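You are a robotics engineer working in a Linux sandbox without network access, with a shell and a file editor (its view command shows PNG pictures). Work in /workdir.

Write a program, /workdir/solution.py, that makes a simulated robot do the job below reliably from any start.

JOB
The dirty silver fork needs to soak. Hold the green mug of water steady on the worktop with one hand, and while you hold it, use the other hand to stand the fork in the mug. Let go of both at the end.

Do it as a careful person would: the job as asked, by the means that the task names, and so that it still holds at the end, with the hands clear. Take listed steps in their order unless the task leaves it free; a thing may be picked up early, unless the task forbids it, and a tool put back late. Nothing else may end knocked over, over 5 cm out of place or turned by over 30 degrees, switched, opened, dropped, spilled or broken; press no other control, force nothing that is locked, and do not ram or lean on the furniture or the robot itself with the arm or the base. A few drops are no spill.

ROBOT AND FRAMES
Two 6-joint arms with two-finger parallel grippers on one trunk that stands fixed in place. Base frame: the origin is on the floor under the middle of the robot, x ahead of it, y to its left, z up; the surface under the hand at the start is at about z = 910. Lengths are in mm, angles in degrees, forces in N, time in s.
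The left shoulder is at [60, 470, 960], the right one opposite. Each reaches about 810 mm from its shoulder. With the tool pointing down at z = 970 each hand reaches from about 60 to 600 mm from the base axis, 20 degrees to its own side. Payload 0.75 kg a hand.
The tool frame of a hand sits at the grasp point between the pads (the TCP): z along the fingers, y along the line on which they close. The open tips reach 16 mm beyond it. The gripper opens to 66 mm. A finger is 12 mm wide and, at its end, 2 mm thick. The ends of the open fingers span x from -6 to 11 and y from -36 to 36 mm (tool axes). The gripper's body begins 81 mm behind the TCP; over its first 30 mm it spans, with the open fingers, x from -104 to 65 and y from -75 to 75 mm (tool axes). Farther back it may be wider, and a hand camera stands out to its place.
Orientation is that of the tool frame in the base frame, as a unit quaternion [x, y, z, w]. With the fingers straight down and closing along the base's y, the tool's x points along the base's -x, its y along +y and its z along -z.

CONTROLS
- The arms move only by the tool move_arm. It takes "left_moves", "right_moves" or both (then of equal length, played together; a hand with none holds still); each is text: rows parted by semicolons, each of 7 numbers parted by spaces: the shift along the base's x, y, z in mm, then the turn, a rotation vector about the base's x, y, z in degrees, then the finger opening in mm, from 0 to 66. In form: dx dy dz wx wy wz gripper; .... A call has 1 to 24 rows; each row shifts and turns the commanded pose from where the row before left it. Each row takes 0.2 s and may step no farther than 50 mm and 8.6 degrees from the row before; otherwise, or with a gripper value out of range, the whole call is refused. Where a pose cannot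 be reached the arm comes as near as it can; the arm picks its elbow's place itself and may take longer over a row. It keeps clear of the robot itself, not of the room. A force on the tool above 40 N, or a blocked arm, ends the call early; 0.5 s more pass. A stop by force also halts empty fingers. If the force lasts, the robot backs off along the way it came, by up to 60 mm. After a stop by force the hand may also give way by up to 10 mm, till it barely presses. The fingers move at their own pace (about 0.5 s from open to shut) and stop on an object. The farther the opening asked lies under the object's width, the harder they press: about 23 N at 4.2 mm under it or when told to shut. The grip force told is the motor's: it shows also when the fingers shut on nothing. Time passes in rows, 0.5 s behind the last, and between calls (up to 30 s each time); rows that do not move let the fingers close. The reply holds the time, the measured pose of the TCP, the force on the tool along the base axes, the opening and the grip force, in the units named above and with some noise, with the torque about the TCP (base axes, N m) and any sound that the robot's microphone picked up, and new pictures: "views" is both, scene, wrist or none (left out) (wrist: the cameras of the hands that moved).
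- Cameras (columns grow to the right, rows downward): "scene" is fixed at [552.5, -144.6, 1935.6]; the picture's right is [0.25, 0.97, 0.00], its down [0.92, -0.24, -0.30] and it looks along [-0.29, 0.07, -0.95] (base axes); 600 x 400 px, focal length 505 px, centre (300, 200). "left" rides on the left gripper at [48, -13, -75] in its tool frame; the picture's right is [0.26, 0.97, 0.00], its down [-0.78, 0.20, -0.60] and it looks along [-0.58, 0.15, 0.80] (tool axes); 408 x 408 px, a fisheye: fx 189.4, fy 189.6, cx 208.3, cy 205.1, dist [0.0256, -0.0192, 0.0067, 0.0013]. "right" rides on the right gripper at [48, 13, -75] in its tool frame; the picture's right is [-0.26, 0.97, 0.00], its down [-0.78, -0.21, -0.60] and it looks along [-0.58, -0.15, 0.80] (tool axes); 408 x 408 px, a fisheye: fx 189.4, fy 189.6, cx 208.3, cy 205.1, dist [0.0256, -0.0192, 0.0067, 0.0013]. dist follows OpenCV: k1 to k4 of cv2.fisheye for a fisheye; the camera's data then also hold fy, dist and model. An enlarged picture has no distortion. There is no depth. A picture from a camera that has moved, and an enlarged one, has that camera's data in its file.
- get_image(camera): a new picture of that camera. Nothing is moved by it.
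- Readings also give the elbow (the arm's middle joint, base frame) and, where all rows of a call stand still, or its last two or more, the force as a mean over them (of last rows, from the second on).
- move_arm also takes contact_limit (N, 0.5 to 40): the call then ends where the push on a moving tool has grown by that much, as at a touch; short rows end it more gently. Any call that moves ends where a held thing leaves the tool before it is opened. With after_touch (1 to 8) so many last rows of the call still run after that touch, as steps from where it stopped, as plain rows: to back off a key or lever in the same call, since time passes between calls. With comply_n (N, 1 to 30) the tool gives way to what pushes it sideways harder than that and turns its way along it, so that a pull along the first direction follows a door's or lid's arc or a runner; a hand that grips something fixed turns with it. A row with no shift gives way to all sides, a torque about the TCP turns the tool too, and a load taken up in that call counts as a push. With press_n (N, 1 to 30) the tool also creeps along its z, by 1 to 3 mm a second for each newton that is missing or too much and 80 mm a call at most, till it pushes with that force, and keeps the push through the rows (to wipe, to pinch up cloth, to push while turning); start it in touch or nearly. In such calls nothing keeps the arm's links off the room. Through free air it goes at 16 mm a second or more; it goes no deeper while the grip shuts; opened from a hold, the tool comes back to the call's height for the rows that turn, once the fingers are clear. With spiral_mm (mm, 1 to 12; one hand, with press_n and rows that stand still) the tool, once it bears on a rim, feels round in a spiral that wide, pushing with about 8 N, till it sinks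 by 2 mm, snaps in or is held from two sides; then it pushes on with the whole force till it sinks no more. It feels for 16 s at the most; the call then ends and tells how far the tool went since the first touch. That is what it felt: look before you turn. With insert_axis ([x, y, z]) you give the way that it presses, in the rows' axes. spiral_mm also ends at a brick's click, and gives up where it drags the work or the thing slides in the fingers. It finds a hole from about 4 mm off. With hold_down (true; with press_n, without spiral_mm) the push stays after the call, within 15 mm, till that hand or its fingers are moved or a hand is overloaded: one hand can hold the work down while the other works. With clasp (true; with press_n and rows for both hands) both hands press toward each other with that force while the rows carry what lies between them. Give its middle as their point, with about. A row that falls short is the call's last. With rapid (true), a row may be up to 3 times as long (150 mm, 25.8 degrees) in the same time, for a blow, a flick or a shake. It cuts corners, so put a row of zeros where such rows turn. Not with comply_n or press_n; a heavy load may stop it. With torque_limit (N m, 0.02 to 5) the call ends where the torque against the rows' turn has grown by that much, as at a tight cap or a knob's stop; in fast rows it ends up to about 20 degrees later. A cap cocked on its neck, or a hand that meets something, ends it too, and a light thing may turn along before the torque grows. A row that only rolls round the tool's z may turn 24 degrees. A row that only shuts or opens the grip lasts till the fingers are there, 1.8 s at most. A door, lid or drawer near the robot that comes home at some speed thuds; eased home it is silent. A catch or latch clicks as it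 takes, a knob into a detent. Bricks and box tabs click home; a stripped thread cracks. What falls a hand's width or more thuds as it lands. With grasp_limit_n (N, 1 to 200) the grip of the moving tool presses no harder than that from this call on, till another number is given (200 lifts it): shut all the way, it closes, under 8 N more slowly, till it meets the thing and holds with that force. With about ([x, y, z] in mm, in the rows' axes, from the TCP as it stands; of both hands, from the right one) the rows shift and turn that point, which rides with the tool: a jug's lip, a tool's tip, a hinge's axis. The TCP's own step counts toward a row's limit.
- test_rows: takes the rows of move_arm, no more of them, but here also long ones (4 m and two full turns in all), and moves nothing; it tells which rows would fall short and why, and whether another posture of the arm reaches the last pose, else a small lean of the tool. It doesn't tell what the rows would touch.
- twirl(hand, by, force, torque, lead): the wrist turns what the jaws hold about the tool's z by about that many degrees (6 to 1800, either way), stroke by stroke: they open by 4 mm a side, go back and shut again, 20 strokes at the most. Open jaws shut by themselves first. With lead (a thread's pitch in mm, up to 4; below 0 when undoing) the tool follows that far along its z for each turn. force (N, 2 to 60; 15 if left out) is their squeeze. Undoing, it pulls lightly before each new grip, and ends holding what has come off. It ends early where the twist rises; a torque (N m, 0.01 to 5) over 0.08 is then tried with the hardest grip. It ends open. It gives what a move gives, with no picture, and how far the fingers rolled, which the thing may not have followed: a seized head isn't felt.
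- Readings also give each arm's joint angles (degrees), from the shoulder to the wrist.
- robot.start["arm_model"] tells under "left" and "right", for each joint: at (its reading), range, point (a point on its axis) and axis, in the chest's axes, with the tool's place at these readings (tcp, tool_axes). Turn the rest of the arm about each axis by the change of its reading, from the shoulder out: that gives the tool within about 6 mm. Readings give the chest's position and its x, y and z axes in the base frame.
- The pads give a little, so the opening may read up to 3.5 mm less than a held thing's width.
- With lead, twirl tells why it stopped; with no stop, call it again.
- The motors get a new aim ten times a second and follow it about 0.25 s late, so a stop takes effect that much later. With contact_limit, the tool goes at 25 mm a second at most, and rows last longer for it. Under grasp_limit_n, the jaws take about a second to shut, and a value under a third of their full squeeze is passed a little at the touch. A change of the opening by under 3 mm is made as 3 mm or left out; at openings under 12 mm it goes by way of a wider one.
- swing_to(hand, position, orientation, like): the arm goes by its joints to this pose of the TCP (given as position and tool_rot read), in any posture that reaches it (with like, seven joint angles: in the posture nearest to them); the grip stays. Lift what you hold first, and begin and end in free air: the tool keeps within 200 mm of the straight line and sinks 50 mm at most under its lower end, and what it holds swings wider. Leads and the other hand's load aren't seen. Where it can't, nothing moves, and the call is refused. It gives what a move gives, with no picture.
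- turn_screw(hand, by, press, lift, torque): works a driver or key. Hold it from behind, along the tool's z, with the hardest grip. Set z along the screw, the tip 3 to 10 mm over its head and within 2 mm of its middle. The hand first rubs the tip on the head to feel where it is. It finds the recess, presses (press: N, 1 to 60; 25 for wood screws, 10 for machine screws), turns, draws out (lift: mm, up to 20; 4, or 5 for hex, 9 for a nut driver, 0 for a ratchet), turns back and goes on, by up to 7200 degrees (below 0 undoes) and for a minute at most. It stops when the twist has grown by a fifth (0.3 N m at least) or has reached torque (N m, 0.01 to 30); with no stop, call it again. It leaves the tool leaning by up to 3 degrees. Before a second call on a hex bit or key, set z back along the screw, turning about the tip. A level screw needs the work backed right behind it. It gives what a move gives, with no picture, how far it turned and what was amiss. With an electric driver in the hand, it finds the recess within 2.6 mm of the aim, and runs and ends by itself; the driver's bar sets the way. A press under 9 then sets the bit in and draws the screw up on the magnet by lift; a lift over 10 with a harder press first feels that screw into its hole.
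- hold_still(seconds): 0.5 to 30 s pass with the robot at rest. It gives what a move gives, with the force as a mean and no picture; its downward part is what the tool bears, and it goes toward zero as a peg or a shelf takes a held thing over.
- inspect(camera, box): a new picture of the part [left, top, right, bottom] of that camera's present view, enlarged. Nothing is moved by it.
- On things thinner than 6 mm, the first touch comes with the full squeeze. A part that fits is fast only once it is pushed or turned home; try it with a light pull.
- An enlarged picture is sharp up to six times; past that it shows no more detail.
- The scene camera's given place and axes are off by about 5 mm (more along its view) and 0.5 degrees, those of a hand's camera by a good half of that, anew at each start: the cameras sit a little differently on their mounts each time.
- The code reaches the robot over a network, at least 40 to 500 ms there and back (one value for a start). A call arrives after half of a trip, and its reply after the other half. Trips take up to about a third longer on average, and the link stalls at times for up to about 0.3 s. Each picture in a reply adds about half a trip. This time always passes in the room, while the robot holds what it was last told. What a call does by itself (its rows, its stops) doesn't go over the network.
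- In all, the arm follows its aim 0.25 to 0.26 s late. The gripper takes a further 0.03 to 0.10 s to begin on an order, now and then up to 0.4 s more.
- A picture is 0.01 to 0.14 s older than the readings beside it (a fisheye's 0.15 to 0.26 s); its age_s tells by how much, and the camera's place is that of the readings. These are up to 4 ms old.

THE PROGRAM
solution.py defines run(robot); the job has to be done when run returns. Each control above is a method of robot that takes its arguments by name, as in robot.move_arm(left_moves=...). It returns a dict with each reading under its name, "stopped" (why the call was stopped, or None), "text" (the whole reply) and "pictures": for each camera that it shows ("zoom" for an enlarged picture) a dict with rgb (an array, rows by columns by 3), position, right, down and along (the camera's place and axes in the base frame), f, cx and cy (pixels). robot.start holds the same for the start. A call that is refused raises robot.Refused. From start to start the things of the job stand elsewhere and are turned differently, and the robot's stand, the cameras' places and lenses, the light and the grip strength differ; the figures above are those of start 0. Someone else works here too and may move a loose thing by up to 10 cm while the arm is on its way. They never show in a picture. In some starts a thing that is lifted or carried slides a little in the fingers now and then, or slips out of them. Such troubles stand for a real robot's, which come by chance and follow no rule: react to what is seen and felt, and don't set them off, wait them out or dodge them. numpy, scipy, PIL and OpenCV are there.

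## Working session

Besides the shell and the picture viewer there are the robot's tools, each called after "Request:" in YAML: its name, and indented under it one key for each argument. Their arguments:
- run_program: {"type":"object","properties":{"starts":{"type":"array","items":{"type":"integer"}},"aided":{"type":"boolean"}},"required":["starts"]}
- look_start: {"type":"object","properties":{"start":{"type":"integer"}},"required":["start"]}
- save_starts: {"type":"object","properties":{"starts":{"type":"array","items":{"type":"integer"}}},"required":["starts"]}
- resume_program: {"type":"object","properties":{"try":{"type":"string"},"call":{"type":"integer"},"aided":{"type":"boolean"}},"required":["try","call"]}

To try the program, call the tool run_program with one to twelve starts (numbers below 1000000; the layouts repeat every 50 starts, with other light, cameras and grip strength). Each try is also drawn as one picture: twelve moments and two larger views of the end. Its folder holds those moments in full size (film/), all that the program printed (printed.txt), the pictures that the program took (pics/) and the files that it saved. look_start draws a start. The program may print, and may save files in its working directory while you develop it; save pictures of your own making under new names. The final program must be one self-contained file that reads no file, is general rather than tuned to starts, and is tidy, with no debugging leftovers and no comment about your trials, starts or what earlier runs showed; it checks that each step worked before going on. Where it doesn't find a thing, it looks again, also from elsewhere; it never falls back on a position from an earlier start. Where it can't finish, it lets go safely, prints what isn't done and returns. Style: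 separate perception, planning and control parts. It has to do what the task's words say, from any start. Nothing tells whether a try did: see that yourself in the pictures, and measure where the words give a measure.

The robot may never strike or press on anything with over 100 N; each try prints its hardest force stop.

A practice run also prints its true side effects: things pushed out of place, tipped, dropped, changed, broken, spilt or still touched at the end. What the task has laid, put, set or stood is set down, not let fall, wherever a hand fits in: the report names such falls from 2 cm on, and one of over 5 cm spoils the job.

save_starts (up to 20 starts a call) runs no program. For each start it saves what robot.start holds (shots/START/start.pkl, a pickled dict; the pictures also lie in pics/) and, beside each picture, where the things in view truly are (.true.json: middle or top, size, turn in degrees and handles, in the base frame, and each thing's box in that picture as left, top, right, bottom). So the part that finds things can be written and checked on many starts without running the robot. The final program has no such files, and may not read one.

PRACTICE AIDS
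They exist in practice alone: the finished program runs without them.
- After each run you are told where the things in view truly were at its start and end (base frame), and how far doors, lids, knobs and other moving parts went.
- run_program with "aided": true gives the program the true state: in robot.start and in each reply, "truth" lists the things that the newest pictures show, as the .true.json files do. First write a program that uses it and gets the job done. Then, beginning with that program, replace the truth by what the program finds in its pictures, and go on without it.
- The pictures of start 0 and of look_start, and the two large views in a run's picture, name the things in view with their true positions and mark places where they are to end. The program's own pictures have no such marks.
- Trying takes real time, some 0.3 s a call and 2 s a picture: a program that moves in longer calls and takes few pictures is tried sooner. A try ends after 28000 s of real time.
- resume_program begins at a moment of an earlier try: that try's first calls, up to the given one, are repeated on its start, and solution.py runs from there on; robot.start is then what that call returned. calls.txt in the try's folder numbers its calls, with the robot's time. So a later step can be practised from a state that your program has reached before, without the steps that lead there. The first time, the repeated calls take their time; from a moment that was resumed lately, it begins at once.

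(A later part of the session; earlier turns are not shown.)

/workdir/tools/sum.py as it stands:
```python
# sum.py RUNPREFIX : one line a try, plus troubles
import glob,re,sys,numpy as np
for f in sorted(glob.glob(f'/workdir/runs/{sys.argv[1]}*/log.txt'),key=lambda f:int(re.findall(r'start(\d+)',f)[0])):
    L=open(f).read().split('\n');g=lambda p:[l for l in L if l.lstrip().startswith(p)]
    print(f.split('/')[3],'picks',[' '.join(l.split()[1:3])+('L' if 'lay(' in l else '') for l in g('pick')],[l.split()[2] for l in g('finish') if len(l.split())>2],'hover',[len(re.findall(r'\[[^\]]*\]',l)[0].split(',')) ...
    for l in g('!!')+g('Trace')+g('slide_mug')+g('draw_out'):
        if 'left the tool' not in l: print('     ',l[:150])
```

Request:
run_program:
  starts: [1001,1005,1007,1012,1013,1016,1017,1019,1022,1029,1030,1032]
  aided: true

```text
start 1001: the program ran to its end; ended at 186 s after 83 calls; force stops 0; side effects: none; picture: runs/036_start1001/film.png
truly, at the start (base frame, mm): dirty mug middle [368.0, 121.0, 957.0], turned -170.0 degrees; dirty fork middle [506.0, -28.0, 921.0], turned -141.0 degrees; mug coffee top [386.0, 124.0, 917.0], turned -170.0 degrees; dirty spoon middle [350.0, -298.0, 919.0], turned -90.0 degrees; dirty mug middle [540.0, 362.0, 963.0], turned -90.0 degrees; cereal bowl middle [585.0, -575.0, 944.0], turned -90.0 degrees; round trivet middle [538.0, 376.0, 913.0], turned -90.0 degrees; cucumber end middle [601.0, -575.0, 924.0], turned -90.0 degrees; dirty tumbler middle [540.0, -715.0, 956.0], turned -90.0 degrees; top drawer middle [462.0, -462.0, 779.0], slid to 0.0 (shut 0.0, open 475.0); dirty dinner plate middle [625.0, -355.0, 922.0], turned -90.0 degrees
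truly, at the end (base frame, mm): dirty mug middle [368.0, 122.0, 957.0], turned -171.0 degrees; dirty fork middle [386.0, 153.0, 996.0], turned -89.0 degrees; mug coffee top [386.0, 124.0, 917.0], turned -171.0 degrees; dirty spoon middle [350.0, -298.0, 919.0], turned -90.0 degrees; dirty mug middle [540.0, 362.0, 963.0], turned -90.0 degrees; sink stopper middle [285.0, 621.0, 918.0], turned -105.0 degrees; round trivet middle [538.0, 376.0, 913.0], turned -90.0 degrees; cereal bowl middle [585.0, -575.0, 944.0], turned -90.0 degrees; carrot end middle [573.0, -559.0, 924.0], turned -90.0 degrees; carrot end middle [571.0, -590.0, 924.0], turned -90.0 degrees; cucumber end middle [601.0, -575.0, 924.0], turned -90.0 degrees
truly, parts that move: top drawer slides from 0 (shut) to 475 (open) mm: 0 at the start, 0 to 0 on the way, 0 at the end; disposer button slides from 0 (shut) to 6 (open) mm: -0 at the start, -0 to -0 on the way, -0 at the end
Done: the fork stands in the mug, and both hands are clear.

start 1005: the program ran to its end; ended at 138 s after 70 calls; force stops 0; side effects: none; picture: runs/036_start1005/film.png
truly, at the start (base frame, mm): dirty mug middle [417.0, 113.0, 957.0], turned -65.0 degrees; dirty fork middle [435.0, -108.0, 921.0], turned -20.0 degrees; mug coffee top [409.0, 129.0, 917.0], turned -65.0 degrees; dirty spoon middle [400.0, -266.0, 919.0], turned -90.0 degrees; dishwasher program dial middle [290.0, 179.0, 777.0], turned to 0.0 degrees (shut 0.0, open 240.0); cereal bowl middle [635.0, -575.0, 944.0], turned -90.0 degrees; top drawer middle [512.0, -462.0, 779.0], slid to 0.0 (shut 0.0, open 475.0); cucumber end middle [651.0, -575.0, 924.0], turned -90.0 degrees; dirty tumbler middle [590.0, -715.0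, 956.0], turned -90.0 degrees
truly, at the end (base frame, mm): dirty mug middle [417.0, 113.0, 957.0], turned -64.0 degrees; dirty fork middle [428.0, 110.0, 998.0], turned 134.0 degrees; mug coffee top [409.0, 129.0, 917.0], turned -64.0 degrees; dirty spoon middle [400.0, -266.0, 919.0], turned -90.0 degrees; sink stopper middle [335.0, 621.0, 918.0], turned -105.0 degrees; dirty mug middle [590.0, 362.0, 963.0], turned -90.0 degrees; round trivet middle [588.0, 376.0, 913.0], turned -90.0 degrees
truly, parts that move: dishwasher program dial turns from 0 (shut) to 240 (open) degrees: 0 at the start, 0 to 0 on the way, 0 at the end; top drawer slides from 0 (shut) to 475 (open) mm: 0 at the start, 0 to 0 on the way, 0 at the end; disposer button slides from 0 (shut) to 6 (open) mm: -0 at the start, -0 to -0 on the way, -0 at the end; dishwasher power button slides from 0 (shut) to 2 (open) mm: -0 at the start, -0 to -0 on the way, -0 at the end
Done: the fork stands in the mug, and both hands are clear.

start 1007: the program ran to its end; ended at 185 s after 78 calls; force stops 0; side effects: none; picture: runs/036_start1007/film.png
truly, at the start (base frame, mm): dirty mug middle [462.0, 145.0, 957.0], turned 42.0 degrees; dirty fork middle [460.0, -114.0, 921.0], turned -132.0 degrees; mug coffee top [449.0, 133.0, 917.0], turned 42.0 degrees; dirty mug middle [540.0, 312.0, 963.0], turned -90.0 degrees; round trivet middle [538.0, 326.0, 913.0], turned -90.0 degrees; dishwasher program dial middle [240.0, 129.0, 777.0], turned to 0.0 degrees (shut 0.0, open 240.0); dirty spoon middle [265.0, -400.0, 919.0], turned -90.0 degrees
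truly, at the end (base frame, mm): dirty mug middle [463.0, 145.0, 957.0], turned 41.0 degrees; dirty fork middle [423.0, 135.0, 998.0], turned 1.0 degrees; mug coffee top [449.0, 133.0, 917.0], turned 41.0 degrees; dirty spoon middle [265.0, -400.0, 919.0], turned -90.0 degrees; sink stopper middle [285.0, 571.0, 918.0], turned -105.0 degrees; dirty mug middle [540.0, 312.0, 963.0], turned -90.0 degrees; round trivet middle [538.0, 326.0, 913.0], turned -90.0 degrees; cereal bowl middle [585.0, -625.0, 944.0], turned -90.0 degrees; dirty dinner plate middle [625.0, -405.0, 922.0], turned -90.0 degrees; carrot end middle [571.0, -640.0, 924.0], turned -90.0 degrees
truly, parts that move: dishwasher program dial turns from 0 (shut) to 240 (open) degrees: 0 at the start, 0 to 0 on the way, 0 at the end; disposer button slides from 0 (shut) to 6 (open) mm: -0 at the start, -0 to -0 on the way, -0 at the end
Done: the fork stands in the mug, and both hands are clear.

start 1012: the program ran to its end; ended at 409 s after 210 calls; force stops 0; side effects: none; picture: runs/036_start1012/film.png
truly, at the start (base frame, mm): dirty mug middle [296.0, 207.0, 957.0], turned -32.0 degrees; dirty fork middle [355.0, 25.0, 921.0], turned 171.0 degrees; mug coffee top [281.0, 216.0, 917.0], turned -32.0 degrees; dirty tumbler middle [540.0, -565.0, 956.0], turned -90.0 degrees; dirty spoon middle [307.0, -200.0, 919.0], turned -90.0 degrees; cereal bowl middle [585.0, -425.0, 944.0], turned -90.0 degrees; cucumber end middle [601.0, -425.0, 924.0], turned -90.0 degrees; measuring jug middle [595.0, -700.0, 982.0], turned -70.0 degrees; mug middle [450.0, -810.0, 957.0], turned -150.0 degrees; dirty mug middle [540.0, 512.0, 963.0], turned -90.0 degrees; dishwasher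 program dial middle [240.0, 329.0, 777.0], turned to 0.0 degrees (shut 0.0, open 240.0); top drawer middle [462.0, -312.0, 779.0], slid to 0.0 (shut 0.0, open 475.0)
truly, at the end (base frame, mm): dirty mug middle [287.0, 203.0, 957.0], turned -26.0 degrees; dirty fork middle [257.0, 186.0, 997.0], turned 62.0 degrees; mug coffee top [271.0, 211.0, 917.0], turned -26.0 degrees; dirty mug middle [540.0, 512.0, 963.0], turned -90.0 degrees; dirty spoon middle [307.0, -200.0, 919.0], turned -90.0 degrees; dirty tumbler middle [540.0, -565.0, 956.0], turned -90.0 degrees; round trivet middle [538.0, 526.0, 913.0], turned -90.0 degrees; cereal bowl middle [585.0, -425.0, 944.0], turned -90.0 degrees; carrot end middle [571.0, -440.0, 924.0], turned -90.0 degrees; carrot end middle [573.0, -409.0, 924.0], turned -90.0 degrees; cucumber end middle [601.0, -425.0, 924.0], turned -90.0 degrees
truly, parts that move: dishwasher program dial turns from 0 (shut) to 240 (open) degrees: 0 at the start, 0 to 0 on the way, 0 at the end; top drawer slides from 0 (shut) to 475 (open) mm: 0 at the start, 0 to 0 on the way, 0 at the end; second drawer slides from 0 (shut) to 475 (open) mm: 0 at the start, 0 to 0 on the way, 0 at the end; wall cupboard light button slides from 0 (shut) to 2 (open) mm: -0 at the start, -0 to -0 on the way, -0 at the end; dishwasher start button slides from 0 (shut) to 2 (open) mm: -0 at the start, -0 to -0 on the way, -0 at the end; dishwasher power button slides from 0 (shut) to 2 (open) mm: -0 at the start, -0 to -0 on the way, -0 at the end; food waste caddy lid turns from 0 (shut) to 108 (open) degrees: -0 at the start, -0 to -0 on the way, -0 at the end
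Done: the fork stands in the mug, and both hands are clear.

start 1013: the program ran to its end; ended at 178 s after 87 calls; force stops 0; side effects: none; picture: runs/036_start1013/film.png
truly, at the start (base frame, mm): dirty mug middle [478.0, 132.0, 957.0], turned 63.0 degrees; dirty fork middle [400.0, -82.0, 921.0], turned -122.0 degrees; mug coffee top [470.0, 116.0, 917.0], turned 63.0 degrees; dirty spoon middle [350.0, -333.0, 919.0], turned -90.0 degrees; cereal bowl middle [585.0, -525.0, 944.0], turned -90.0 degrees; dirty tumbler middle [540.0, -665.0, 956.0], turned -90.0 degrees; cucumber end middle [601.0, -525.0, 924.0], turned -90.0 degrees; top drawer middle [462.0, -412.0, 779.0], slid to 0.0 (shut 0.0, open 475.0); dirty dinner plate middle [625.0, -305.0, 922.0], turned -90.0 degrees
truly, at the end (base frame, mm): dirty mug middle [478.0, 132.0, 957.0], turned 63.0 degrees; dirty fork middle [492.0, 102.0, 998.0], turned 148.0 degrees; mug coffee top [470.0, 116.0, 917.0], turned 63.0 degrees; dirty spoon middle [350.0, -333.0, 919.0], turned -90.0 degrees; dirty mug middle [540.0, 412.0, 963.0], turned -90.0 degrees; round trivet middle [538.0, 426.0, 913.0], turned -90.0 degrees; sink stopper middle [285.0, 671.0, 918.0], turned -105.0 degrees; cereal bowl middle [585.0, -525.0, 944.0], turned -90.0 degrees; carrot end middle [573.0, -509.0, 924.0], turned -90.0 degrees; carrot end middle [571.0, -540.0, 924.0], turned -90.0 degrees; cucumber end middle [601.0, -525.0, 924.0], turned -90.0 degrees; dirty tumbler middle [540.0, -665.0, 956.0], turned -90.0 degrees
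truly, parts that move: top drawer slides from 0 (shut) to 475 (open) mm: 0 at the start, 0 to 0 on the way, 0 at the end; second drawer slides from 0 (shut) to 475 (open) mm: 0 at the start, 0 to 0 on the way, 0 at the end; disposer button slides from 0 (shut) to 6 (open) mm: -0 at the start, -0 to -0 on the way, -0 at the end
Done: the fork stands in the mug, and both hands are clear.

start 1016: the program ran to its end; ended at 135 s after 71 calls; force stops 0; side effects: none; picture: runs/036_start1016/film.png
truly, at the start (base frame, mm): dirty mug middle [507.0, 49.0, 957.0], turned 59.0 degrees; dirty fork middle [467.0, -188.0, 921.0], turned -9.0 degrees; mug coffee top [498.0, 34.0, 917.0], turned 59.0 degrees; dishwasher program dial middle [290.0, 79.0, 777.0], turned to 0.0 degrees (shut 0.0, open 240.0); dirty mug middle [590.0, 262.0, 963.0], turned -90.0 degrees; round trivet middle [588.0, 276.0, 913.0], turned -90.0 degrees
truly, at the end (base frame, mm): dirty mug middle [509.0, 49.0, 957.0], turned 55.0 degrees; dirty fork middle [506.0, 7.0, 996.0], turned 104.0 degrees; mug coffee top [499.0, 34.0, 917.0], turned 55.0 degrees; sink stopper middle [335.0, 521.0, 918.0], turned -105.0 degrees; dirty spoon middle [400.0, -479.0, 919.0], turned -90.0 degrees; dirty mug middle [590.0, 262.0, 963.0], turned -90.0 degrees
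truly, parts that move: dishwasher program dial turns from 0 (shut) to 240 (open) degrees: 0 at the start, 0 to 0 on the way, 0 at the end; top drawer slides from 0 (shut) to 475 (open) mm: 0 at the start, 0 to 0 on the way, 0 at the end; second drawer slides from 0 (shut) to 475 (open) mm: 0 at the start, 0 to 0 on the way, 0 at the end; disposer button slides from 0 (shut) to 6 (open) mm: -0 at the start, -0 to -0 on the way, -0 at the end
Done: the fork stands in the mug, and both hands are clear.

start 1017: the program ran to its end; ended at 172 s after 89 calls; force stops 0; side effects: none; picture: runs/036_start1017/film.png
truly, at the start (base frame, mm): dirty mug middle [605.0, 109.0, 957.0], turned -110.0 degrees; dirty fork middle [481.0, -14.0, 921.0], turned 68.0 degrees; mug coffee top [611.0, 126.0, 917.0], turned -110.0 degrees; dishwasher program dial middle [340.0, 179.0, 777.0], turned to 0.0 degrees (shut 0.0, open 240.0); dirty mug middle [640.0, 362.0, 963.0], turned -90.0 degrees; dirty spoon middle [510.0, -350.0, 919.0], turned -90.0 degrees
truly, at the end (base frame, mm): dirty mug middle [604.0, 109.0, 957.0], turned -112.0 degrees; dirty fork middle [588.0, 144.0, 997.0], turned -43.0 degrees; mug coffee top [610.0, 126.0, 917.0], turned -112.0 degrees; sink stopper middle [385.0, 621.0, 918.0], turned -105.0 degrees; dirty spoon middle [510.0, -350.0, 919.0], turned -90.0 degrees; dirty mug middle [640.0, 362.0, 963.0], turned -90.0 degrees
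truly, parts that move: dishwasher program dial turns from 0 (shut) to 240 (open) degrees: 0 at the start, 0 to 0 on the way, 0 at the end; dishwasher start button slides from 0 (shut) to 2 (open) mm: -0 at the start, -0 to -0 on the way, -0 at the end; dishwasher power button slides from 0 (shut) to 2 (open) mm: -0 at the start, -0 to -0 on the way, -0 at the end; top drawer slides from 0 (shut) to 475 (open) mm: 0 at the start, 0 to 0 on the way, 0 at the end; disposer button slides from 0 (shut) to 6 (open) mm: -0 at the start, -0 to -0 on the way, -0 at the end
Done: the fork stands in the mug, and both hands are clear.

start 1019: the program ran to its end; ended at 149 s after 79 calls; force stops 0; side effects: none; picture: runs/036_start1019/film.png
truly, at the start (base frame, mm): dirty mug middle [395.0, -18.0, 957.0], turned 36.0 degrees; dirty fork middle [547.0, -51.0, 921.0], turned -126.0 degrees; mug coffee top [381.0, -29.0, 917.0], turned 36.0 degrees; sink stopper middle [335.0, 621.0, 918.0], turned -105.0 degrees; dirty mug middle [590.0, 362.0, 963.0], turned -90.0 degrees; dirty spoon middle [400.0, -381.0, 919.0], turned -90.0 degrees; round trivet middle [588.0, 376.0, 913.0], turned -90.0 degrees
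truly, at the end (base frame, mm): dirty mug middle [395.0, -19.0, 957.0], turned 35.0 degrees; dirty fork middle [406.0, -36.0, 997.0], turned 167.0 degrees; mug coffee top [381.0, -29.0, 917.0], turned 35.0 degrees; dirty spoon middle [400.0, -381.0, 919.0], turned -90.0 degrees; sink stopper middle [335.0, 621.0, 918.0], turned -105.0 degrees; dirty mug middle [590.0, 362.0, 963.0], turned -90.0 degrees; round trivet middle [588.0, 376.0, 913.0], turned -90.0 degrees
truly, parts that move: dishwasher program dial turns from 0 (shut) to 240 (open) degrees: 0 at the start, 0 to 0 on the way, 0 at the end; top drawer slides from 0 (shut) to 475 (open) mm: 0 at the start, 0 to 0 on the way, 0 at the end; disposer button slides from 0 (shut) to 6 (open) mm: -0 at the start, -0 to -0 on the way, -0 at the end; second drawer slides from 0 (shut) to 475 (open) mm: 0 at the start, 0 to 0 on the way, 0 at the end
Done: the fork stands in the mug, and both hands are clear.

start 1022: the program ran to its end; ended at 190 s after 95 calls; force stops 0; side effects: none; picture: runs/036_start1022/film.png
truly, at the start (base frame, mm): dirty mug middle [336.0, 52.0, 957.0], turned 1.0 degrees; dirty fork middle [492.0, -91.0, 921.0], turned -153.0 degrees; mug coffee top [318.0, 52.0, 917.0], turned 1.0 degrees; dirty spoon middle [313.0, -350.0, 919.0], turned -90.0 degrees; dishwasher program dial middle [290.0, 179.0, 777.0], turned to 0.0 degrees (shut 0.0, open 240.0)
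truly, at the end (base frame, mm): dirty mug middle [338.0, 49.0, 957.0], turned -3.0 degrees; dirty fork middle [300.0, 30.0, 996.0], turned 46.0 degrees; mug coffee top [320.0, 50.0, 917.0], turned -3.0 degrees; dirty spoon middle [313.0, -350.0, 919.0], turned -90.0 degrees; sink stopper middle [335.0, 621.0, 918.0], turned -105.0 degrees; dirty mug middle [590.0, 362.0, 963.0], turned -90.0 degrees; round trivet middle [588.0, 376.0, 913.0], turned -90.0 degrees
truly, parts that move: dishwasher program dial turns from 0 (shut) to 240 (open) degrees: 0 at the start, 0 to 0 on the way, 0 at the end; top drawer slides from 0 (shut) to 475 (open) mm: 0 at the start, 0 to 0 on the way, 0 at the end; second drawer slides from 0 (shut) to 475 (open) mm: 0 at the start, 0 to 0 on the way, 0 at the end; disposer button slides from 0 (shut) to 6 (open) mm: -0 at the start, -0 to -0 on the way, -0 at the end
Done: the fork stands in the mug, and both hands are clear.

start 1029: the program ran to its end; ended at 293 s after 137 calls; force stops 0; side effects: none; picture: runs/036_start1029/film.png
truly, at the start (base frame, mm): dirty mug middle [476.0, 69.0, 957.0], turned -97.0 degrees; dirty fork middle [529.0, -152.0, 921.0], turned 81.0 degrees; dirty mug middle [540.0, 212.0, 963.0], turned -90.0 degrees; round trivet middle [538.0, 226.0, 913.0], turned -90.0 degrees; sink stopper middle [285.0, 471.0, 918.0], turned -105.0 degrees; dishwasher program dial middle [240.0, 29.0, 777.0], turned to 0.0 degrees (shut 0.0, open 240.0); dirty spoon middle [350.0, -397.0, 919.0], turned -90.0 degrees
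truly, at the end (base frame, mm): dirty mug middle [476.0, 69.0, 957.0], turned -96.0 degrees; dirty fork middle [501.0, 74.0, 998.0], turned 150.0 degrees; mug coffee top [478.0, 87.0, 917.0], turned -96.0 degrees; sink stopper middle [285.0, 471.0, 918.0], turned -105.0 degrees; dirty spoon middle [350.0, -397.0, 919.0], turned -90.0 degrees; dirty mug middle [540.0, 212.0, 963.0], turned -90.0 degrees; round trivet middle [538.0, 226.0, 913.0], turned -90.0 degrees; tap spout middle [716.0, 649.0, 1225.0], turned to 50.0 degrees (shut -50.0, open 50.0)
truly, parts that move: dishwasher program dial turns from 0 (shut) to 240 (open) degrees: 0 at the start, 0 to 0 on the way, 0 at the end; tap spout turns from -50 (shut) to 50 (open) degrees: 50 at the start, 50 to 50 on the way, 50 at the end; disposer button slides from 0 (shut) to 6 (open) mm: -0 at the start, -0 to -0 on the way, -0 at the end; soap pump slides from 0 (shut) to 14 (open) mm: -0 at the start, -0 to -0 on the way, -0 at the end
Done: the fork stands in the mug, and both hands are clear.

start 1030: the program ran to its end; ended at 197 s after 103 calls; force stops 0; side effects: none; picture: runs/036_start1030/film.png
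truly, at the start (base frame, mm): dirty mug middle [486.0, 89.0, 957.0], turned 48.0 degrees; dirty fork middle [502.0, -124.0, 921.0], turned -105.0 degrees; dirty spoon middle [350.0, -280.0, 919.0], turned -90.0 degrees; dirty mug middle [540.0, 312.0, 963.0], turned -90.0 degrees; round trivet middle [538.0, 326.0, 913.0], turned -90.0 degrees
truly, at the end (base frame, mm): dirty mug middle [486.0, 89.0, 957.0], turned 46.0 degrees; dirty fork middle [490.0, 54.0, 999.0], turned 137.0 degrees; mug coffee top [474.0, 76.0, 917.0], turned 46.0 degrees; sink stopper middle [285.0, 571.0, 918.0], turned -105.0 degrees; dirty spoon middle [350.0, -280.0, 919.0], turned -90.0 degrees; dirty mug middle [540.0, 312.0, 963.0], turned -90.0 degrees; round trivet middle [538.0, 326.0, 913.0], turned -90.0 degrees; carrot end middle [573.0, -609.0, 924.0], turned -90.0 degrees; cereal bowl middle [585.0, -625.0, 944.0], turned -90.0 degrees; dirty dinner plate middle [625.0, -405.0, 922.0], turned -90.0 degrees
truly, parts that move: top drawer slides from 0 (shut) to 475 (open) mm: 0 at the start, 0 to 0 on the way, 0 at the end; disposer button slides from 0 (shut) to 6 (open) mm: -0 at the start, -0 to -0 on the way, -0 at the end; wall cupboard light button slides from 0 (shut) to 2 (open) mm: -0 at the start, -0 to -0 on the way, -0 at the end
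Done: the fork stands in the mug, and both hands are clear.

start 1032: the program ran to its end; ended at 123 s after 61 calls; force stops 0; side effects: none; picture: runs/036_start1032/film.png
truly, at the start (base frame, mm): dirty mug middle [443.0, 138.0, 957.0], turned -10.0 degrees; dirty fork middle [367.0, 25.0, 921.0], turned -15.0 degrees; dirty spoon middle [400.0, -282.0, 919.0], turned -90.0 degrees; dirty mug middle [590.0, 312.0, 963.0], turned -90.0 degrees; round trivet middle [588.0, 326.0, 913.0], turned -90.0 degrees; sink stopper middle [335.0, 571.0, 918.0], turned -105.0 degrees; dishwasher program dial middle [290.0, 129.0, 777.0], turned to 0.0 degrees (shut 0.0, open 240.0); carrot end middle [623.0, -609.0, 924.0], turned -90.0 degrees; cereal bowl middle [635.0, -625.0, 944.0], turned -90.0 degrees; carrot end middle [621.0, -640.0, 924.0], turned -90.0 degrees; top drawer middle [512.0, -512.0, 779.0], slid to 0.0 (shut 0.0, open 475.0); cucumber end middle [651.0, -625.0, 924.0], turned -90.0 degrees; dirty dinner plate middle [675.0, -405.0, 922.0], turned -90.0 degrees
truly, at the end (base frame, mm): dirty mug middle [446.0, 134.0, 957.0], turned -18.0 degrees; dirty fork middle [428.0, 109.0, 998.0], turned 101.0 degrees; mug coffee top [429.0, 139.0, 917.0], turned -18.0 degrees; sink stopper middle [335.0, 571.0, 918.0], turned -105.0 degrees; dirty spoon middle [400.0, -282.0, 919.0], turned -90.0 degrees; dirty mug middle [590.0, 312.0, 963.0], turned -90.0 degrees; round trivet middle [588.0, 326.0, 913.0], turned -90.0 degrees
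truly, parts that move: dishwasher program dial turns from 0 (shut) to 240 (open) degrees: 0 at the start, 0 to 0 on the way, 0 at the end; top drawer slides from 0 (shut) to 475 (open) mm: 0 at the start, 0 to 0 on the way, 0 at the end; dishwasher start button slides from 0 (shut) to 2 (open) mm: -0 at the start, -0 to -0 on the way, -0 at the end; dishwasher power button slides from 0 (shut) to 2 (open) mm: -0 at the start, -0 to -0 on the way, -0 at the end; disposer button slides from 0 (shut) to 6 (open) mm: -0 at the start, -0 to -0 on the way, -0 at the end
Done: the fork stands in the mug, and both hands are clear.
```

```bash
cd /workdir; python3 tools/sum.py 036 | cut -c1-230
```

```text
036_start1001 picks ['2.5 rightL', '0.1 left'] ['H'] hover [3] ['[-4.  9. -4.]'] stand [] calls 115 real 342 clock 184.2
      draw_out [-34. -28.   0.]
036_start1005 picks ['1.1 left', '1.2 left'] ['H'] hover [3] ['[ -2. -24.  10.]'] stand [] calls 101 real 252 clock 137.5
      !! take_fork the fork isn't where it was | F 466 -58 921 y-16 t0 z910 M 409 130 y-65
036_start1007 picks ['4.8 right', '4.8 right'] ['H'] hover [3] ['[ -6.  10. -10.]'] stand [] calls 109 real 338 clock 182.2
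      !! take_fork the fork slipped out of the fingers | F 461 -114 921 y-131 t0 z910 M 448 132 y42
036_start1012 picks ['2.7 leftL', '1.0 right', '1.1 right', '3.5 leftL', '1.2 right', '3.6 right'] ['H', 'H', 'H', 'H'] hover [3, 3] ['[-34.  -6.  -8.]', '[-34.  -9.  -9.]'] stand [] calls 317 real 820 clock 408.1
      !! take_fork the fork isn't where it was | F 310 -75 921 y120 t0 z910 M 280 216 y-31
      !! hold_mug the left arm was stopped | F 220 185 1126 y53 t114 z1032 M 275 214 y-29
036_start1013 picks ['2.1 right', '0.8 right', '0.8 right'] ['H'] hover [3] ['[ 14. -12.   0.]'] stand [] calls 126 real 350 clock 176.2
      !! take_fork the fork isn't where it was | F 372 -143 921 y-121 t0 z910 M 469 115 y63
      !! take_fork the fork slipped out of the fingers | F 373 -142 921 y-120 t0 z910 M 469 115 y63
036_start1016 picks ['1.4 right', '1.4 right'] ['H'] hover [3] ['[ 1. -5.  3.]'] stand [] calls 101 real 254 clock 134.3
      !! take_fork the fork isn't where it was | F 454 -257 921 y-8 t0 z910 M 497 32 y59
036_start1017 picks ['3.0 rightL', '2.9 rightL', '0.6 left'] ['H'] hover [3] ['[-13.  -5.  -5.]'] stand [] calls 129 real 329 clock 171.1
      !! take_fork the fork isn't where it was | F 476 44 921 y69 t0 z910 M 611 126 y-109
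036_start1019 picks ['3.3 rightL', '0.7 right'] ['H'] hover [3] ['[  2. -10. -13.]'] stand [] calls 111 real 285 clock 148.7
036_start1022 picks ['2.9 rightL', '0.8 right', '0.8 right'] ['H'] hover [3] ['[-12. -12.   1.]'] stand [] calls 136 real 346 clock 189.3
      !! take_fork the fork slipped out of the fingers | F 373 -148 921 y122 t0 z910 M 317 51 y1
036_start1029 picks ['3.5 rightL', '2.2 rightL', '0.1 left', '0.1 left', '0.8 left'] ['H'] hover [3] ['[  9. -10. -10.]'] stand [] calls 196 real 544 clock 291.7
      !! take_fork the fork isn't where it was | F 449 -152 921 y82 t0 z910 M 478 87 y-97
      !! take_fork the fork slipped out of the fingers | F 345 -86 921 y-24 t0 z910 M 478 87 y-97
      !! take_fork the fork slipped out of the fingers | F 337 -84 921 y-25 t0 z910 M 478 87 y-97
036_start1030 picks ['3.8 rightL', '1.6 right', '1.6 right'] ['H'] hover [3] ['[ 15. -20.   7.]'] stand [] calls 144 real 375 clock 196.7
      !! take_fork the fork slipped out of the fingers | F 413 -148 921 y-81 t0 z910 M 473 75 y48
036_start1032 picks ['2.9 right'] ['H'] hover [3] ['[ -9.   0. -16.]'] stand [] calls 83 real 229 clock 121.6
```

```bash
cd /workdir; wc -l src/*.py; grep -vE "^    (mug|fork) " runs/036_start1012/log.txt | cut -c1-220 | head -120
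```

```text
  206 src/00_head.py
  285 src/10_see.py
  127 src/12_map.py
  105 src/20_eyes.py
  116 src/30_kin.py
  347 src/31_plan.py
  134 src/40_control.py
  338 src/50_job.py
 1658 total
survey fork(350 20 910 y171) lie0 mug(279 210 910 y-33) front 232.0 | F 355 25 921 y171 t0 z910 M 280 216 y-31
pick 2.7 left lay(320 30 910 y119) x-22 pitch 105 cant 0 cam -1
    touch True moved [ 0.  0. -4. -0. -0.  0.] above limit 24 w 34.0
    held_fork [26] [2, -1, -2, -2, 1, 1] 0.72 0.25  
take_fork w 7.6 | F 357 25 962 y172 t0 z951 M 280 216 y-31
    touch True moved [  0.  -1. -18.  -0.  -0.  -0.] above limit 27 w 7.3
lay_fork | F 319 25 921 y117 t0 z910 M 280 216 y-31
survey fork(314 19 910 y116) lie0 mug(279 211 910 y-33) front 232.0 | F 319 25 921 y117 t0 z910 M 280 216 y-31
pick 1.0 right  x-52 pitch 60 cant 0 cam -1
    touch True moved [ 0.  0. -5.  0.  0. -0.] above limit 25 w 34.3
    held_fork [60] [-6, 5, -2, 1, -1, 0] 0.54 0.53  
take_fork w 8.2 | F 315 23 966 y117 t4 z949 M 280 216 y-31
find_mug_again (279 210 910 y-33) | F 315 23 966 y117 t4 z949 M 280 216 y-31
finish 1.0 H facing -120
!! stop right 65 stopped in row 5 (right hand): the held thing left the tool; the commanded pose is now the q [ 48.  19.  67.  28.  74. 109.]
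survey fork(317 -7 910 y121) lie0 mug(279 210 910 y-33) front 232.0 | F 322 -3 921 y122 t0 z910 M 280 216 y-31
pick 1.1 right  x-49 pitch 75 cant 0 cam -1
!! take_fork the fork isn't where it was | F 310 -75 921 y120 t0 z910 M 280 216 y-31
survey fork(305 -79 910 y120) lie0 mug(279 210 910 y-33) front 232.0 | F 310 -75 921 y120 t0 z910 M 280 216 y-31
pick 3.5 left lay(320 0 910 y119) x6 pitch 120 cant 0 cam -1
    touch True moved [ 0. -0. -4. -0. -0.  0.] above limit 25 w 33.7
    held_fork [168] [-4, 0, -5, 0, -2, 0] 0.6 0.54  
take_fork w 5.9 | F 311 -77 964 y120 t0 z953 M 280 216 y-31
    touch True moved [  0.  -1. -22.  -0.  -0.   0.] above limit 27 w 5.9
lay_fork | F 321 -6 921 y118 t0 z910 M 280 216 y-31
survey fork(316 -11 910 y116) lie0 mug(278 210 910 y-33) front 232.0 | F 321 -6 921 y118 t0 z910 M 280 216 y-31
pick 1.2 right  x-49 pitch 75 cant 0 cam -1
    touch True moved [ 2.  2. -6.  2. -1. -0.] above limit 25 w 34.6
    held_fork [205] [-1, 4, 0, 1, 0, 0] 0.52 0.42  
take_fork w 8.6 | F 323 -7 963 y117 t1 z952 M 280 216 y-31
find_mug_again (278 210 910 y-33) | F 323 -7 964 y117 t1 z952 M 280 216 y-31
finish 1.1 H facing -105
!! stop right 210 stopped in row 8 (right hand): the held thing left the tool; the commanded pose is now the q [ 51.  11.  70.  14.  73. 109.]
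survey fork(346 -110 910 y88) lie0 mug(278 210 910 y-33) front 232.0 | F 352 -107 921 y89 t0 z910 M 280 216 y-31
pick 3.6 right  x-52 pitch 60 cant 0 cam -1
    touch True moved [ 0.  0. -4.  0.  0. -0.] above limit 27 w 34.3
    held_fork [236] [4, 4, -1, -1, 2, 1] 0.51 0.58  
take_fork w 8.9 | F 348 -105 964 y89 t4 z952 M 280 216 y-31
find_mug_again (278 210 910 y-33) | F 348 -105 965 y89 t4 z952 M 280 216 y-31
finish 1.0 H facing -120
    held_fork [243] [-3, 1, 4, 2, -4, 0] 0.56 0.71  
    raised_fork [247, 250, 253] [-34, -6, -8, -6, 0, 1] [0.43, 0.52, 0.06] [0.6, 0.12, 0.21] tips [ 238.  204. 1030.] | F 221 185 1125 y53 t114 z1031 M 280 216 y-31
approach_mug err [-34.  -6.  -8.]
!! stop left 264 stopped in row 1 (left hand): the held thing left the tool; the commanded pose is now the  q [-33.  20.  80. -27. 102. -12.]
!! hold_mug the left arm was stopped | F 220 185 1126 y53 t114 z1032 M 275 214 y-29
find_mug_again (274 208 910 y-30) | F 220 185 1126 y53 t114 z1031 M 275 214 y-29
finish 0.8 H facing -120
    held_fork [271] [-1, 0, 0, 2, 1, 0] 0.55 0.64  
    raised_fork [275, 278, 281] [-34, -9, -9, -8, -1, 4] [0.4, 0.47, 0.08] [0.59, 0.11, 0.31] tips [ 237.  196. 1024.] | F 221 179 1118 y52 t112 z1023 M 275 214 y-29
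approach_mug err [-34.  -9.  -9.]
hold_mug w 14.9 | F 221 179 1119 y52 t112 z1024 M 270 211 y-26
    touch False moved [  1.   0. -41.   1.  -0.   0.] above limit -7 w 8.6
    touch True moved [  2.   1. -13.   2.  -0.  -0.] above limit 36 w 8.2
lower_fork 
find_mug_again (269 205 910 y-27) | F 257 186 997 y62 t132 z917 M 270 211 y-26
check_end | F 257 186 997 y62 t132 z917 M 270 211 y-26
calls 317 real 820 clock 408.1
```

```bash
cd /workdir; cat src/50_job.py
```

```text
# ======================================================================================
# The job
# ======================================================================================

class Trouble(Exception):
    """A step hasn't worked; the job is taken up again with a fresh look."""


class Slip(Trouble):
    """The fork has left the fingers; it is picked up again."""


def need(result, trouble):
    if result is None or isinstance(result, (bool, np.bool_)) and not result:
        raise Trouble(trouble)
    return result


def apart(first, second):
    return np.linalg.norm(place(first) - place(second))


class Job:
    PATIENCE, MOST_PICKS, MOST_SLIDES = 6, 18, 4
    LOOKOUTS = ((320, 440, 330, 27, 45), (380, 170, 290, 12, 60), (230, 600, 300, 12, 60))
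    FORK_WIDTHS, MUG_WIDTHS = (0.9, 16.0), (1.5, 24.0)
    AWKWARD = 7.0
    FORK_GRIP, MUG_GRIP = 200, 12

    def __init__(self, robot):
        self.robot, self.planner = robot, Planner(robot.start)
        self.arms = {hand: Arm(robot, self.planner.arms[hand]) for hand in HANDS}
        self.eyes = Eyes(robot, self.arms)
        self.mug = None         # where the mug stands
        self.carrier = None     # the arm that has the fork,
        self.held = None        # the fork's pose in its tool,
        self.taken_at = None    # and that tool's pose when it took the fork
        self.slid_from = []     # where the mug stood before each slide
        self.picks = 0
        self.fork_in_mug = False
        self.ways_out = {}      # for an arm that is close to a thing: its opening and the poses that lead away

    def run(self):
        """Returns None when the job is done, else what keeps it from being done."""
        troubles = Counter()
        while self.carrier or self.fork_in_mug or self.picks < self.MOST_PICKS:
            try:
                if self.carrier:
                    self.stand_fork()
                elif self.fork_in_mug:
                    return self.check_end()
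                else:
                    self.fetch_fork()
            except (Trouble, self.robot.Refused) as trouble:
                troubles[str(trouble)] += 1
                if troubles[str(trouble)] > 1:
                    self.planner.shunned += [arm.pose for arm in self.arms.values()]
                self.get_clear()
                if troubles[str(trouble)] >= self.PATIENCE and not isinstance(trouble, Slip):
                    return str(trouble)
        return "no grip on the fork has served"

    # ---- Moving about ----

    def check(self, arm, stopped):
        """Raise if the move was stopped, or if it has lost the fork."""
        if arm is self.carrier and arm.width < self.FORK_WIDTHS[0]:
            self.carrier = None
            raise Slip("the fork slipped out of the fingers")
        need(not stopped, f"the {arm.hand} arm was stopped")

    def go(self, arm, goal, pace=15.0, within=3.5):
        self.check(arm, arm.go(goal, pace, within))
        if apart(arm.pose, goal) > within + 10:
            if arm.spare_reach < 15:
                arm.kinematics.reserve += 10
            raise Trouble(f"the {arm.hand} arm fell short")

    def travel(self, arm, goal):
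        """Take the arm to a far pose, round whatever is known to be in the way."""
        if np.abs(gap(arm.pose, goal)).max() < 12:
            return
        beside = self.arms[other(arm.hand)]
        others = beside.balls(self.held if beside is self.carrier else None)
        if self.fork_in_mug:
            others = np.concatenate([others, leaning_balls(self.mug)])
        path = self.planner.route(arm.hand, arm.q, arm.kinematics.solve(goal)[0], arm.width, self.mug, others,
                                  self.held if arm is self.carrier else None)
        self.check(arm, arm.follow(path))
        if apart(arm.pose, goal) > 8:
            self.go(arm, goal, within=8)

    def park(self, arm, lookout_number=0):
        if arm is not self.carrier:
            arm.opening = OPEN
        self.travel(arm, lookout(arm.hand, *self.LOOKOUTS[lookout_number]))

    def leave(self, arm):
        """Take an arm away from the thing that it is close to, letting go of all but the carried fork."""
        opening, poses = self.ways_out.pop(arm.hand, (None, ()))
        if opening and arm is not self.carrier:
            arm.grip(opening)
        for pose in poses:
            for _ in range(3):  # near full stretch, the joints' friction can pass for a push and stop the arm
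                if not arm.go(pose, pace=10, within=8, tries=2):
                    break

    def get_clear(self):
        for hand in reversed(list(self.ways_out)):
            self.leave(self.arms[hand])

    # ---- Looking round ----

    def look_round(self, lookout_number):
        for arm in self.arms.values():
            self.park(arm, lookout_number)
        return {camera: self.eyes.picture(camera) for camera in ("scene",) + HANDS}

    def survey(self):
        """Find the mug and the fork, with the arms out of the way, and map what else is there."""
        mug = fork = None
        for number in range(len(self.LOOKOUTS)):
            views = self.look_round(number)
            mug = self.eyes.find_mug(views) if mug is None else mug
            fork = None if mug is None else self.eyes.find_fork(views, mug)
            if fork is not None:
                break
        self.mug = need(mug, "the mug isn't to be seen")
        need(fork, "the fork isn't to be seen")
        robot = np.concatenate([arm.balls() for arm in self.arms.values()])
        self.planner.worktop = Worktop(views.values(), robot, mug, fork.pose)
        return fork

    def find_mug_again(self):
        """Find the mug, which may have been moved; from the lookouts if the scene camera doesn't show it."""
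        mug = self.eyes.find_mug({"scene": self.eyes.picture("scene")})
        for number in range(len(self.LOOKOUTS)):
            if mug is None:
                mug = self.eyes.find_mug(self.look_round(number))
        self.mug = need(mug, "the mug isn't to be seen")

    # ---- The fork ----

    def fetch_fork(self):
        fork = self.survey()
        pick = self.planner.pick(fork, self.mug)
        if len(self.slid_from) < self.MOST_SLIDES and (pick is None or pick.cost > self.AWKWARD):
            slide = self.planner.slide(fork, self.mug, [*self.slid_from, self.mug][0])
            if slide and (pick is None or slide.cost < pick.cost - 1.5):
                return self.slide_mug(self.arms[slide.hand], slide)
        need(pick, "no grip on the fork lets it be stood in the mug")
        self.picks += 1
        self.take_fork(self.arms[pick.hand], fork, pick.grip)
        if pick.lay_at is not None:
            self.lay_fork(pick.lay_at @ pick.grip)

    def look_at_fork(self, arm, fork, doubt):
        seen = self.eyes.fork_from_hand(arm.hand, fork, doubt)
        need(seen is not None and apart(seen.footprint, fork.footprint) < 48 * doubt, "the fork isn't where it was")
        return seen

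    def take_fork(self, arm, fork, grip):
        draw = self.planner.draw_out(arm.hand, fork, grip, self.mug)
        self.travel(arm, backed_off(fork.footprint @ grip))
        fork = self.look_at_fork(arm, fork, 1.0)
        arm.opening = FORK_OPENING
        self.ways_out[arm.hand] = FORK_OPENING, [shift(45 * Z) @ fork.footprint @ grip]
        self.go(arm, shift(20 * Z) @ fork.footprint @ grip, within=4)
        fork = self.look_at_fork(arm, fork, 0.5)
        tool = fork.footprint @ grip
        self.go(arm, shift(9 * Z) @ tool, pace=6, within=4)
        need(arm.touch_down(place(tool)[2] - 22), "the fingers don't find the worktop")
        arm.pinch(self.FORK_GRIP)
        need(self.FORK_WIDTHS[0] < arm.width < self.FORK_WIDTHS[1], "the fingers have missed the fork")
        self.carrier, self.taken_at = arm, arm.pose
        slid = (place(arm.pose) - place(tool)) @ fork.footprint[:3, 0]
        self.held = inverse(shift(slid * X) @ grip) @ fork.lie
        if draw is not None:
            self.taken_at = draw @ self.taken_at
            self.go(arm, shift(5 * Z) @ self.taken_at, pace=8, within=8)
        self.go(arm, shift(40 * Z) @ self.taken_at, pace=8, within=8)
        del self.ways_out[arm.hand]
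        self.held = self.eyes.fork_in_hand(arm.hand, self.held)

    def lay_fork(self, tool):
        arm = self.carrier
        self.travel(arm, shift(45 * Z) @ tool)
        self.ways_out[arm.hand] = FORK_OPENING, [shift(45 * Z) @ tool]
        self.go(arm, shift(22 * Z) @ tool, pace=8, within=5)
        need(arm.touch_down(place(tool)[2] - 25), "the fork doesn't come to rest on the worktop")
        self.carrier = None
        self.leave(arm)

    # ---- The mug ----

    def slide_mug(self, arm, slide):
        self.slid_from.append(self.mug)
        self.travel(arm, backed_off(self.mug @ slide.hold))
        self.hold_mug(arm, self.look_at_mug(arm)[0], slide.hold, slide.kind)
        goal = shift(slide.offset) @ arm.pose
        self.ways_out[arm.hand] = HOLD_OPENINGS[slide.kind], [backed_off(goal)]
        self.go(arm, goal, pace=4, within=6)
        self.mug = shift(slide.offset) @ self.mug
        self.leave(arm)

    def look_at_mug(self, arm, *also):
        seen, view = self.eyes.mug_near(arm.hand, self.mug, *also)
        need(seen is not None and apart(seen, self.mug) < 45, "the mug isn't where it was")
        return seen, view

    def check_mug(self, *also):
        """Raise if the scene camera shows the mug elsewhere. Returns that view."""
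        seen, view = self.eyes.mug_near("scene", self.mug, *also)
        need(view and (seen is None or apart(seen, self.mug) < 8), "the mug has been moved")
        return view

    def stand_fork(self):
        carrier, holder = self.carrier, self.arms[other(self.carrier.hand)]
        self.fork_in_mug = False
        self.park(holder)
        self.find_mug_again()
        finish = self.planner.finish(carrier.hand, self.held, self.mug, self.planner.holds(holder.hand, self.mug))
        if finish is None:
            self.lay_fork(self.taken_at)
            raise Trouble("the fork can't be stood in the mug with this grip")
        self.travel(carrier, self.carrying(finish, DEPTH + HOVER, place(self.mug)))
        self.held = self.eyes.fork_in_hand(carrier.hand, self.held)
        self.go(carrier, self.carrying(finish, DEPTH + HOVER, place(self.mug)), within=10)
        self.check(carrier, carrier.rest())

        seen, error = self.approach_mug(holder, finish)
        self.hold_mug(holder, seen, finish.hold, finish.kind)
        self.lower_fork(finish, error)
        self.leave(holder)

    def carrying(self, finish, rise, foot):
        """The carrier's tool pose with the tips so far over the floor of a mug that stands at foot."""
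        return shift(foot) @ fork_on_way(finish.final, rise) @ inverse(self.held)

    def approach_mug(self, holder, finish):
        """Bring the holder up to the mug, looking at the tines from above and from two sides.

        Returns the mug as the holder's readings have it, and how far the tines are from
        where the carrier's readings have them."""
        fork, before = self.carrier.pose @ self.held, backed_off(self.mug @ finish.hold)
        viewpoints = self.planner.viewpoints(holder.hand, self.mug, self.carrier.balls(self.held), before,
                                             not_along=fork[:3, 1])
        views = [self.check_mug(fork_outline(fork, -70))]
        for stations in ([*viewpoints[:1], before], [*viewpoints[1:3], before]):
            for station in stations:
                self.travel(holder, station)
                seen, view = self.look_at_mug(holder, fork_outline(fork, -70))
                views.append(view)
            self.check_mug()
            found = self.eyes.fork_over_mug(views, fork)
            if found is not None:
                error = spot(found, FORK_TIP) - spot(fork, FORK_TIP)
                if np.linalg.norm(error) < 48:
                    return seen, error
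                self.held = inverse(self.carrier.pose) @ found
                raise Trouble("the fork has shifted in the fingers")
        raise Trouble("the tines aren't to be seen over the mug")

    def hold_mug(self, arm, seen, hold, kind):
        arm.opening = HOLD_OPENINGS[kind]
        self.ways_out[arm.hand] = arm.opening, [backed_off(seen @ hold)]
        for _ in range(3):
            aim = seen @ hold
            self.go(arm, backed_off(aim, 34))
            seen = need(self.eyes.mug_near(arm.hand, seen)[0], "the mug isn't where it was")
            if apart(seen @ hold, aim) < 10:
                break
            self.check_mug()
        need(apart(seen @ hold, aim) < 14, "the hand doesn't come to rest before the mug")
        for deeper in (0, 9):
            self.go(arm, seen @ hold @ shift(deeper * Z), pace=8)
            self.check(arm, arm.rest() or arm.grip(0, rows=6, grasp_limit_n=self.MUG_GRIP))
            if arm.width > self.MUG_WIDTHS[0]:
                break
            arm.grip(HOLD_OPENINGS[kind])
        need(arm.width < self.MUG_WIDTHS[1], "the fingers have missed the mug")
        self.ways_out[arm.hand] = HOLD_OPENINGS[kind], [backed_off(arm.pose)]
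        above = self.eyes.mug_near("scene", self.mug)[0]
        if above is not None:
            self.mug = above

    def lower_fork(self, finish, error):
        """Lower the fork till its tips rest on the mug's floor, let go, and draw the hand away."""
        arm, foot = self.carrier, place(self.mug) - error
        floor = place(self.carrying(finish, 0, foot))[2]
        self.go(arm, self.carrying(finish, DEPTH + 15, foot), pace=8, within=3)
        self.ways_out[arm.hand] = FORK_OPENING, [self.carrying(finish, DEPTH + HOVER, foot)]
        need(not arm.touch_down(floor + DEPTH - 20), "the tines came down on the rim")
        self.fork_in_mug = True
        self.check(arm, arm.go(self.carrying(finish, 20, foot), pace=8, within=6, tries=3))
        need(arm.touch_down(floor - 30) and place(arm.pose)[2] < floor + 30, "the tines don't find the mug's floor")
        self.carrier = None
        away = backed_off(arm.pose, 45)
        self.ways_out[arm.hand] = FORK_OPENING, [away, shift(60 * Z) @ away]
        self.leave(arm)

    def check_end(self):
        """Take the hands away and see that the fork stands in the mug: from above, else also from the sides."""
        for arm in self.arms.values():
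            self.park(arm)
        self.find_mug_again()
        leaning = leaning_balls(self.mug)
        views = [self.check_mug(leaning[:, :3])]
        stands = self.eyes.fork_stands(views, self.mug)
        for arm in self.arms.values():
            if not stands:
                for station in self.planner.viewpoints(arm.hand, self.mug, leaning, arm.pose, best_slope=75)[:2]:
                    self.travel(arm, station)
                    views.append(self.look_at_mug(arm, mug_outline(shift(55 * Z) @ self.mug))[1])
                self.park(arm)
                stands = self.eyes.fork_stands(views, self.mug)
        self.fork_in_mug = stands
        need(stands, "the fork isn't seen to stand in the mug")

    def give_up(self):
        """Put the fork back if it is still in a hand, and take both hands away."""
        for step in (lambda: self.carrier and self.lay_fork(self.taken_at), self.get_clear,
                     *(lambda arm=arm: self.park(arm) for arm in self.arms.values())):
            with contextlib.suppress(Trouble, self.robot.Refused):
                step()


def run(robot):
    job = Job(robot)
    try:
        trouble = job.run()
    except (ValueError, IndexError, cv2.error) as error:
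        trouble = f"a picture or a plan couldn't be worked out ({error})"
    if trouble:
        job.give_up()
        print(f"Not done: the fork isn't known to stand in the mug, as {trouble}.")
    else:
        print("Done: the fork stands in the mug, and both hands are clear.")
```

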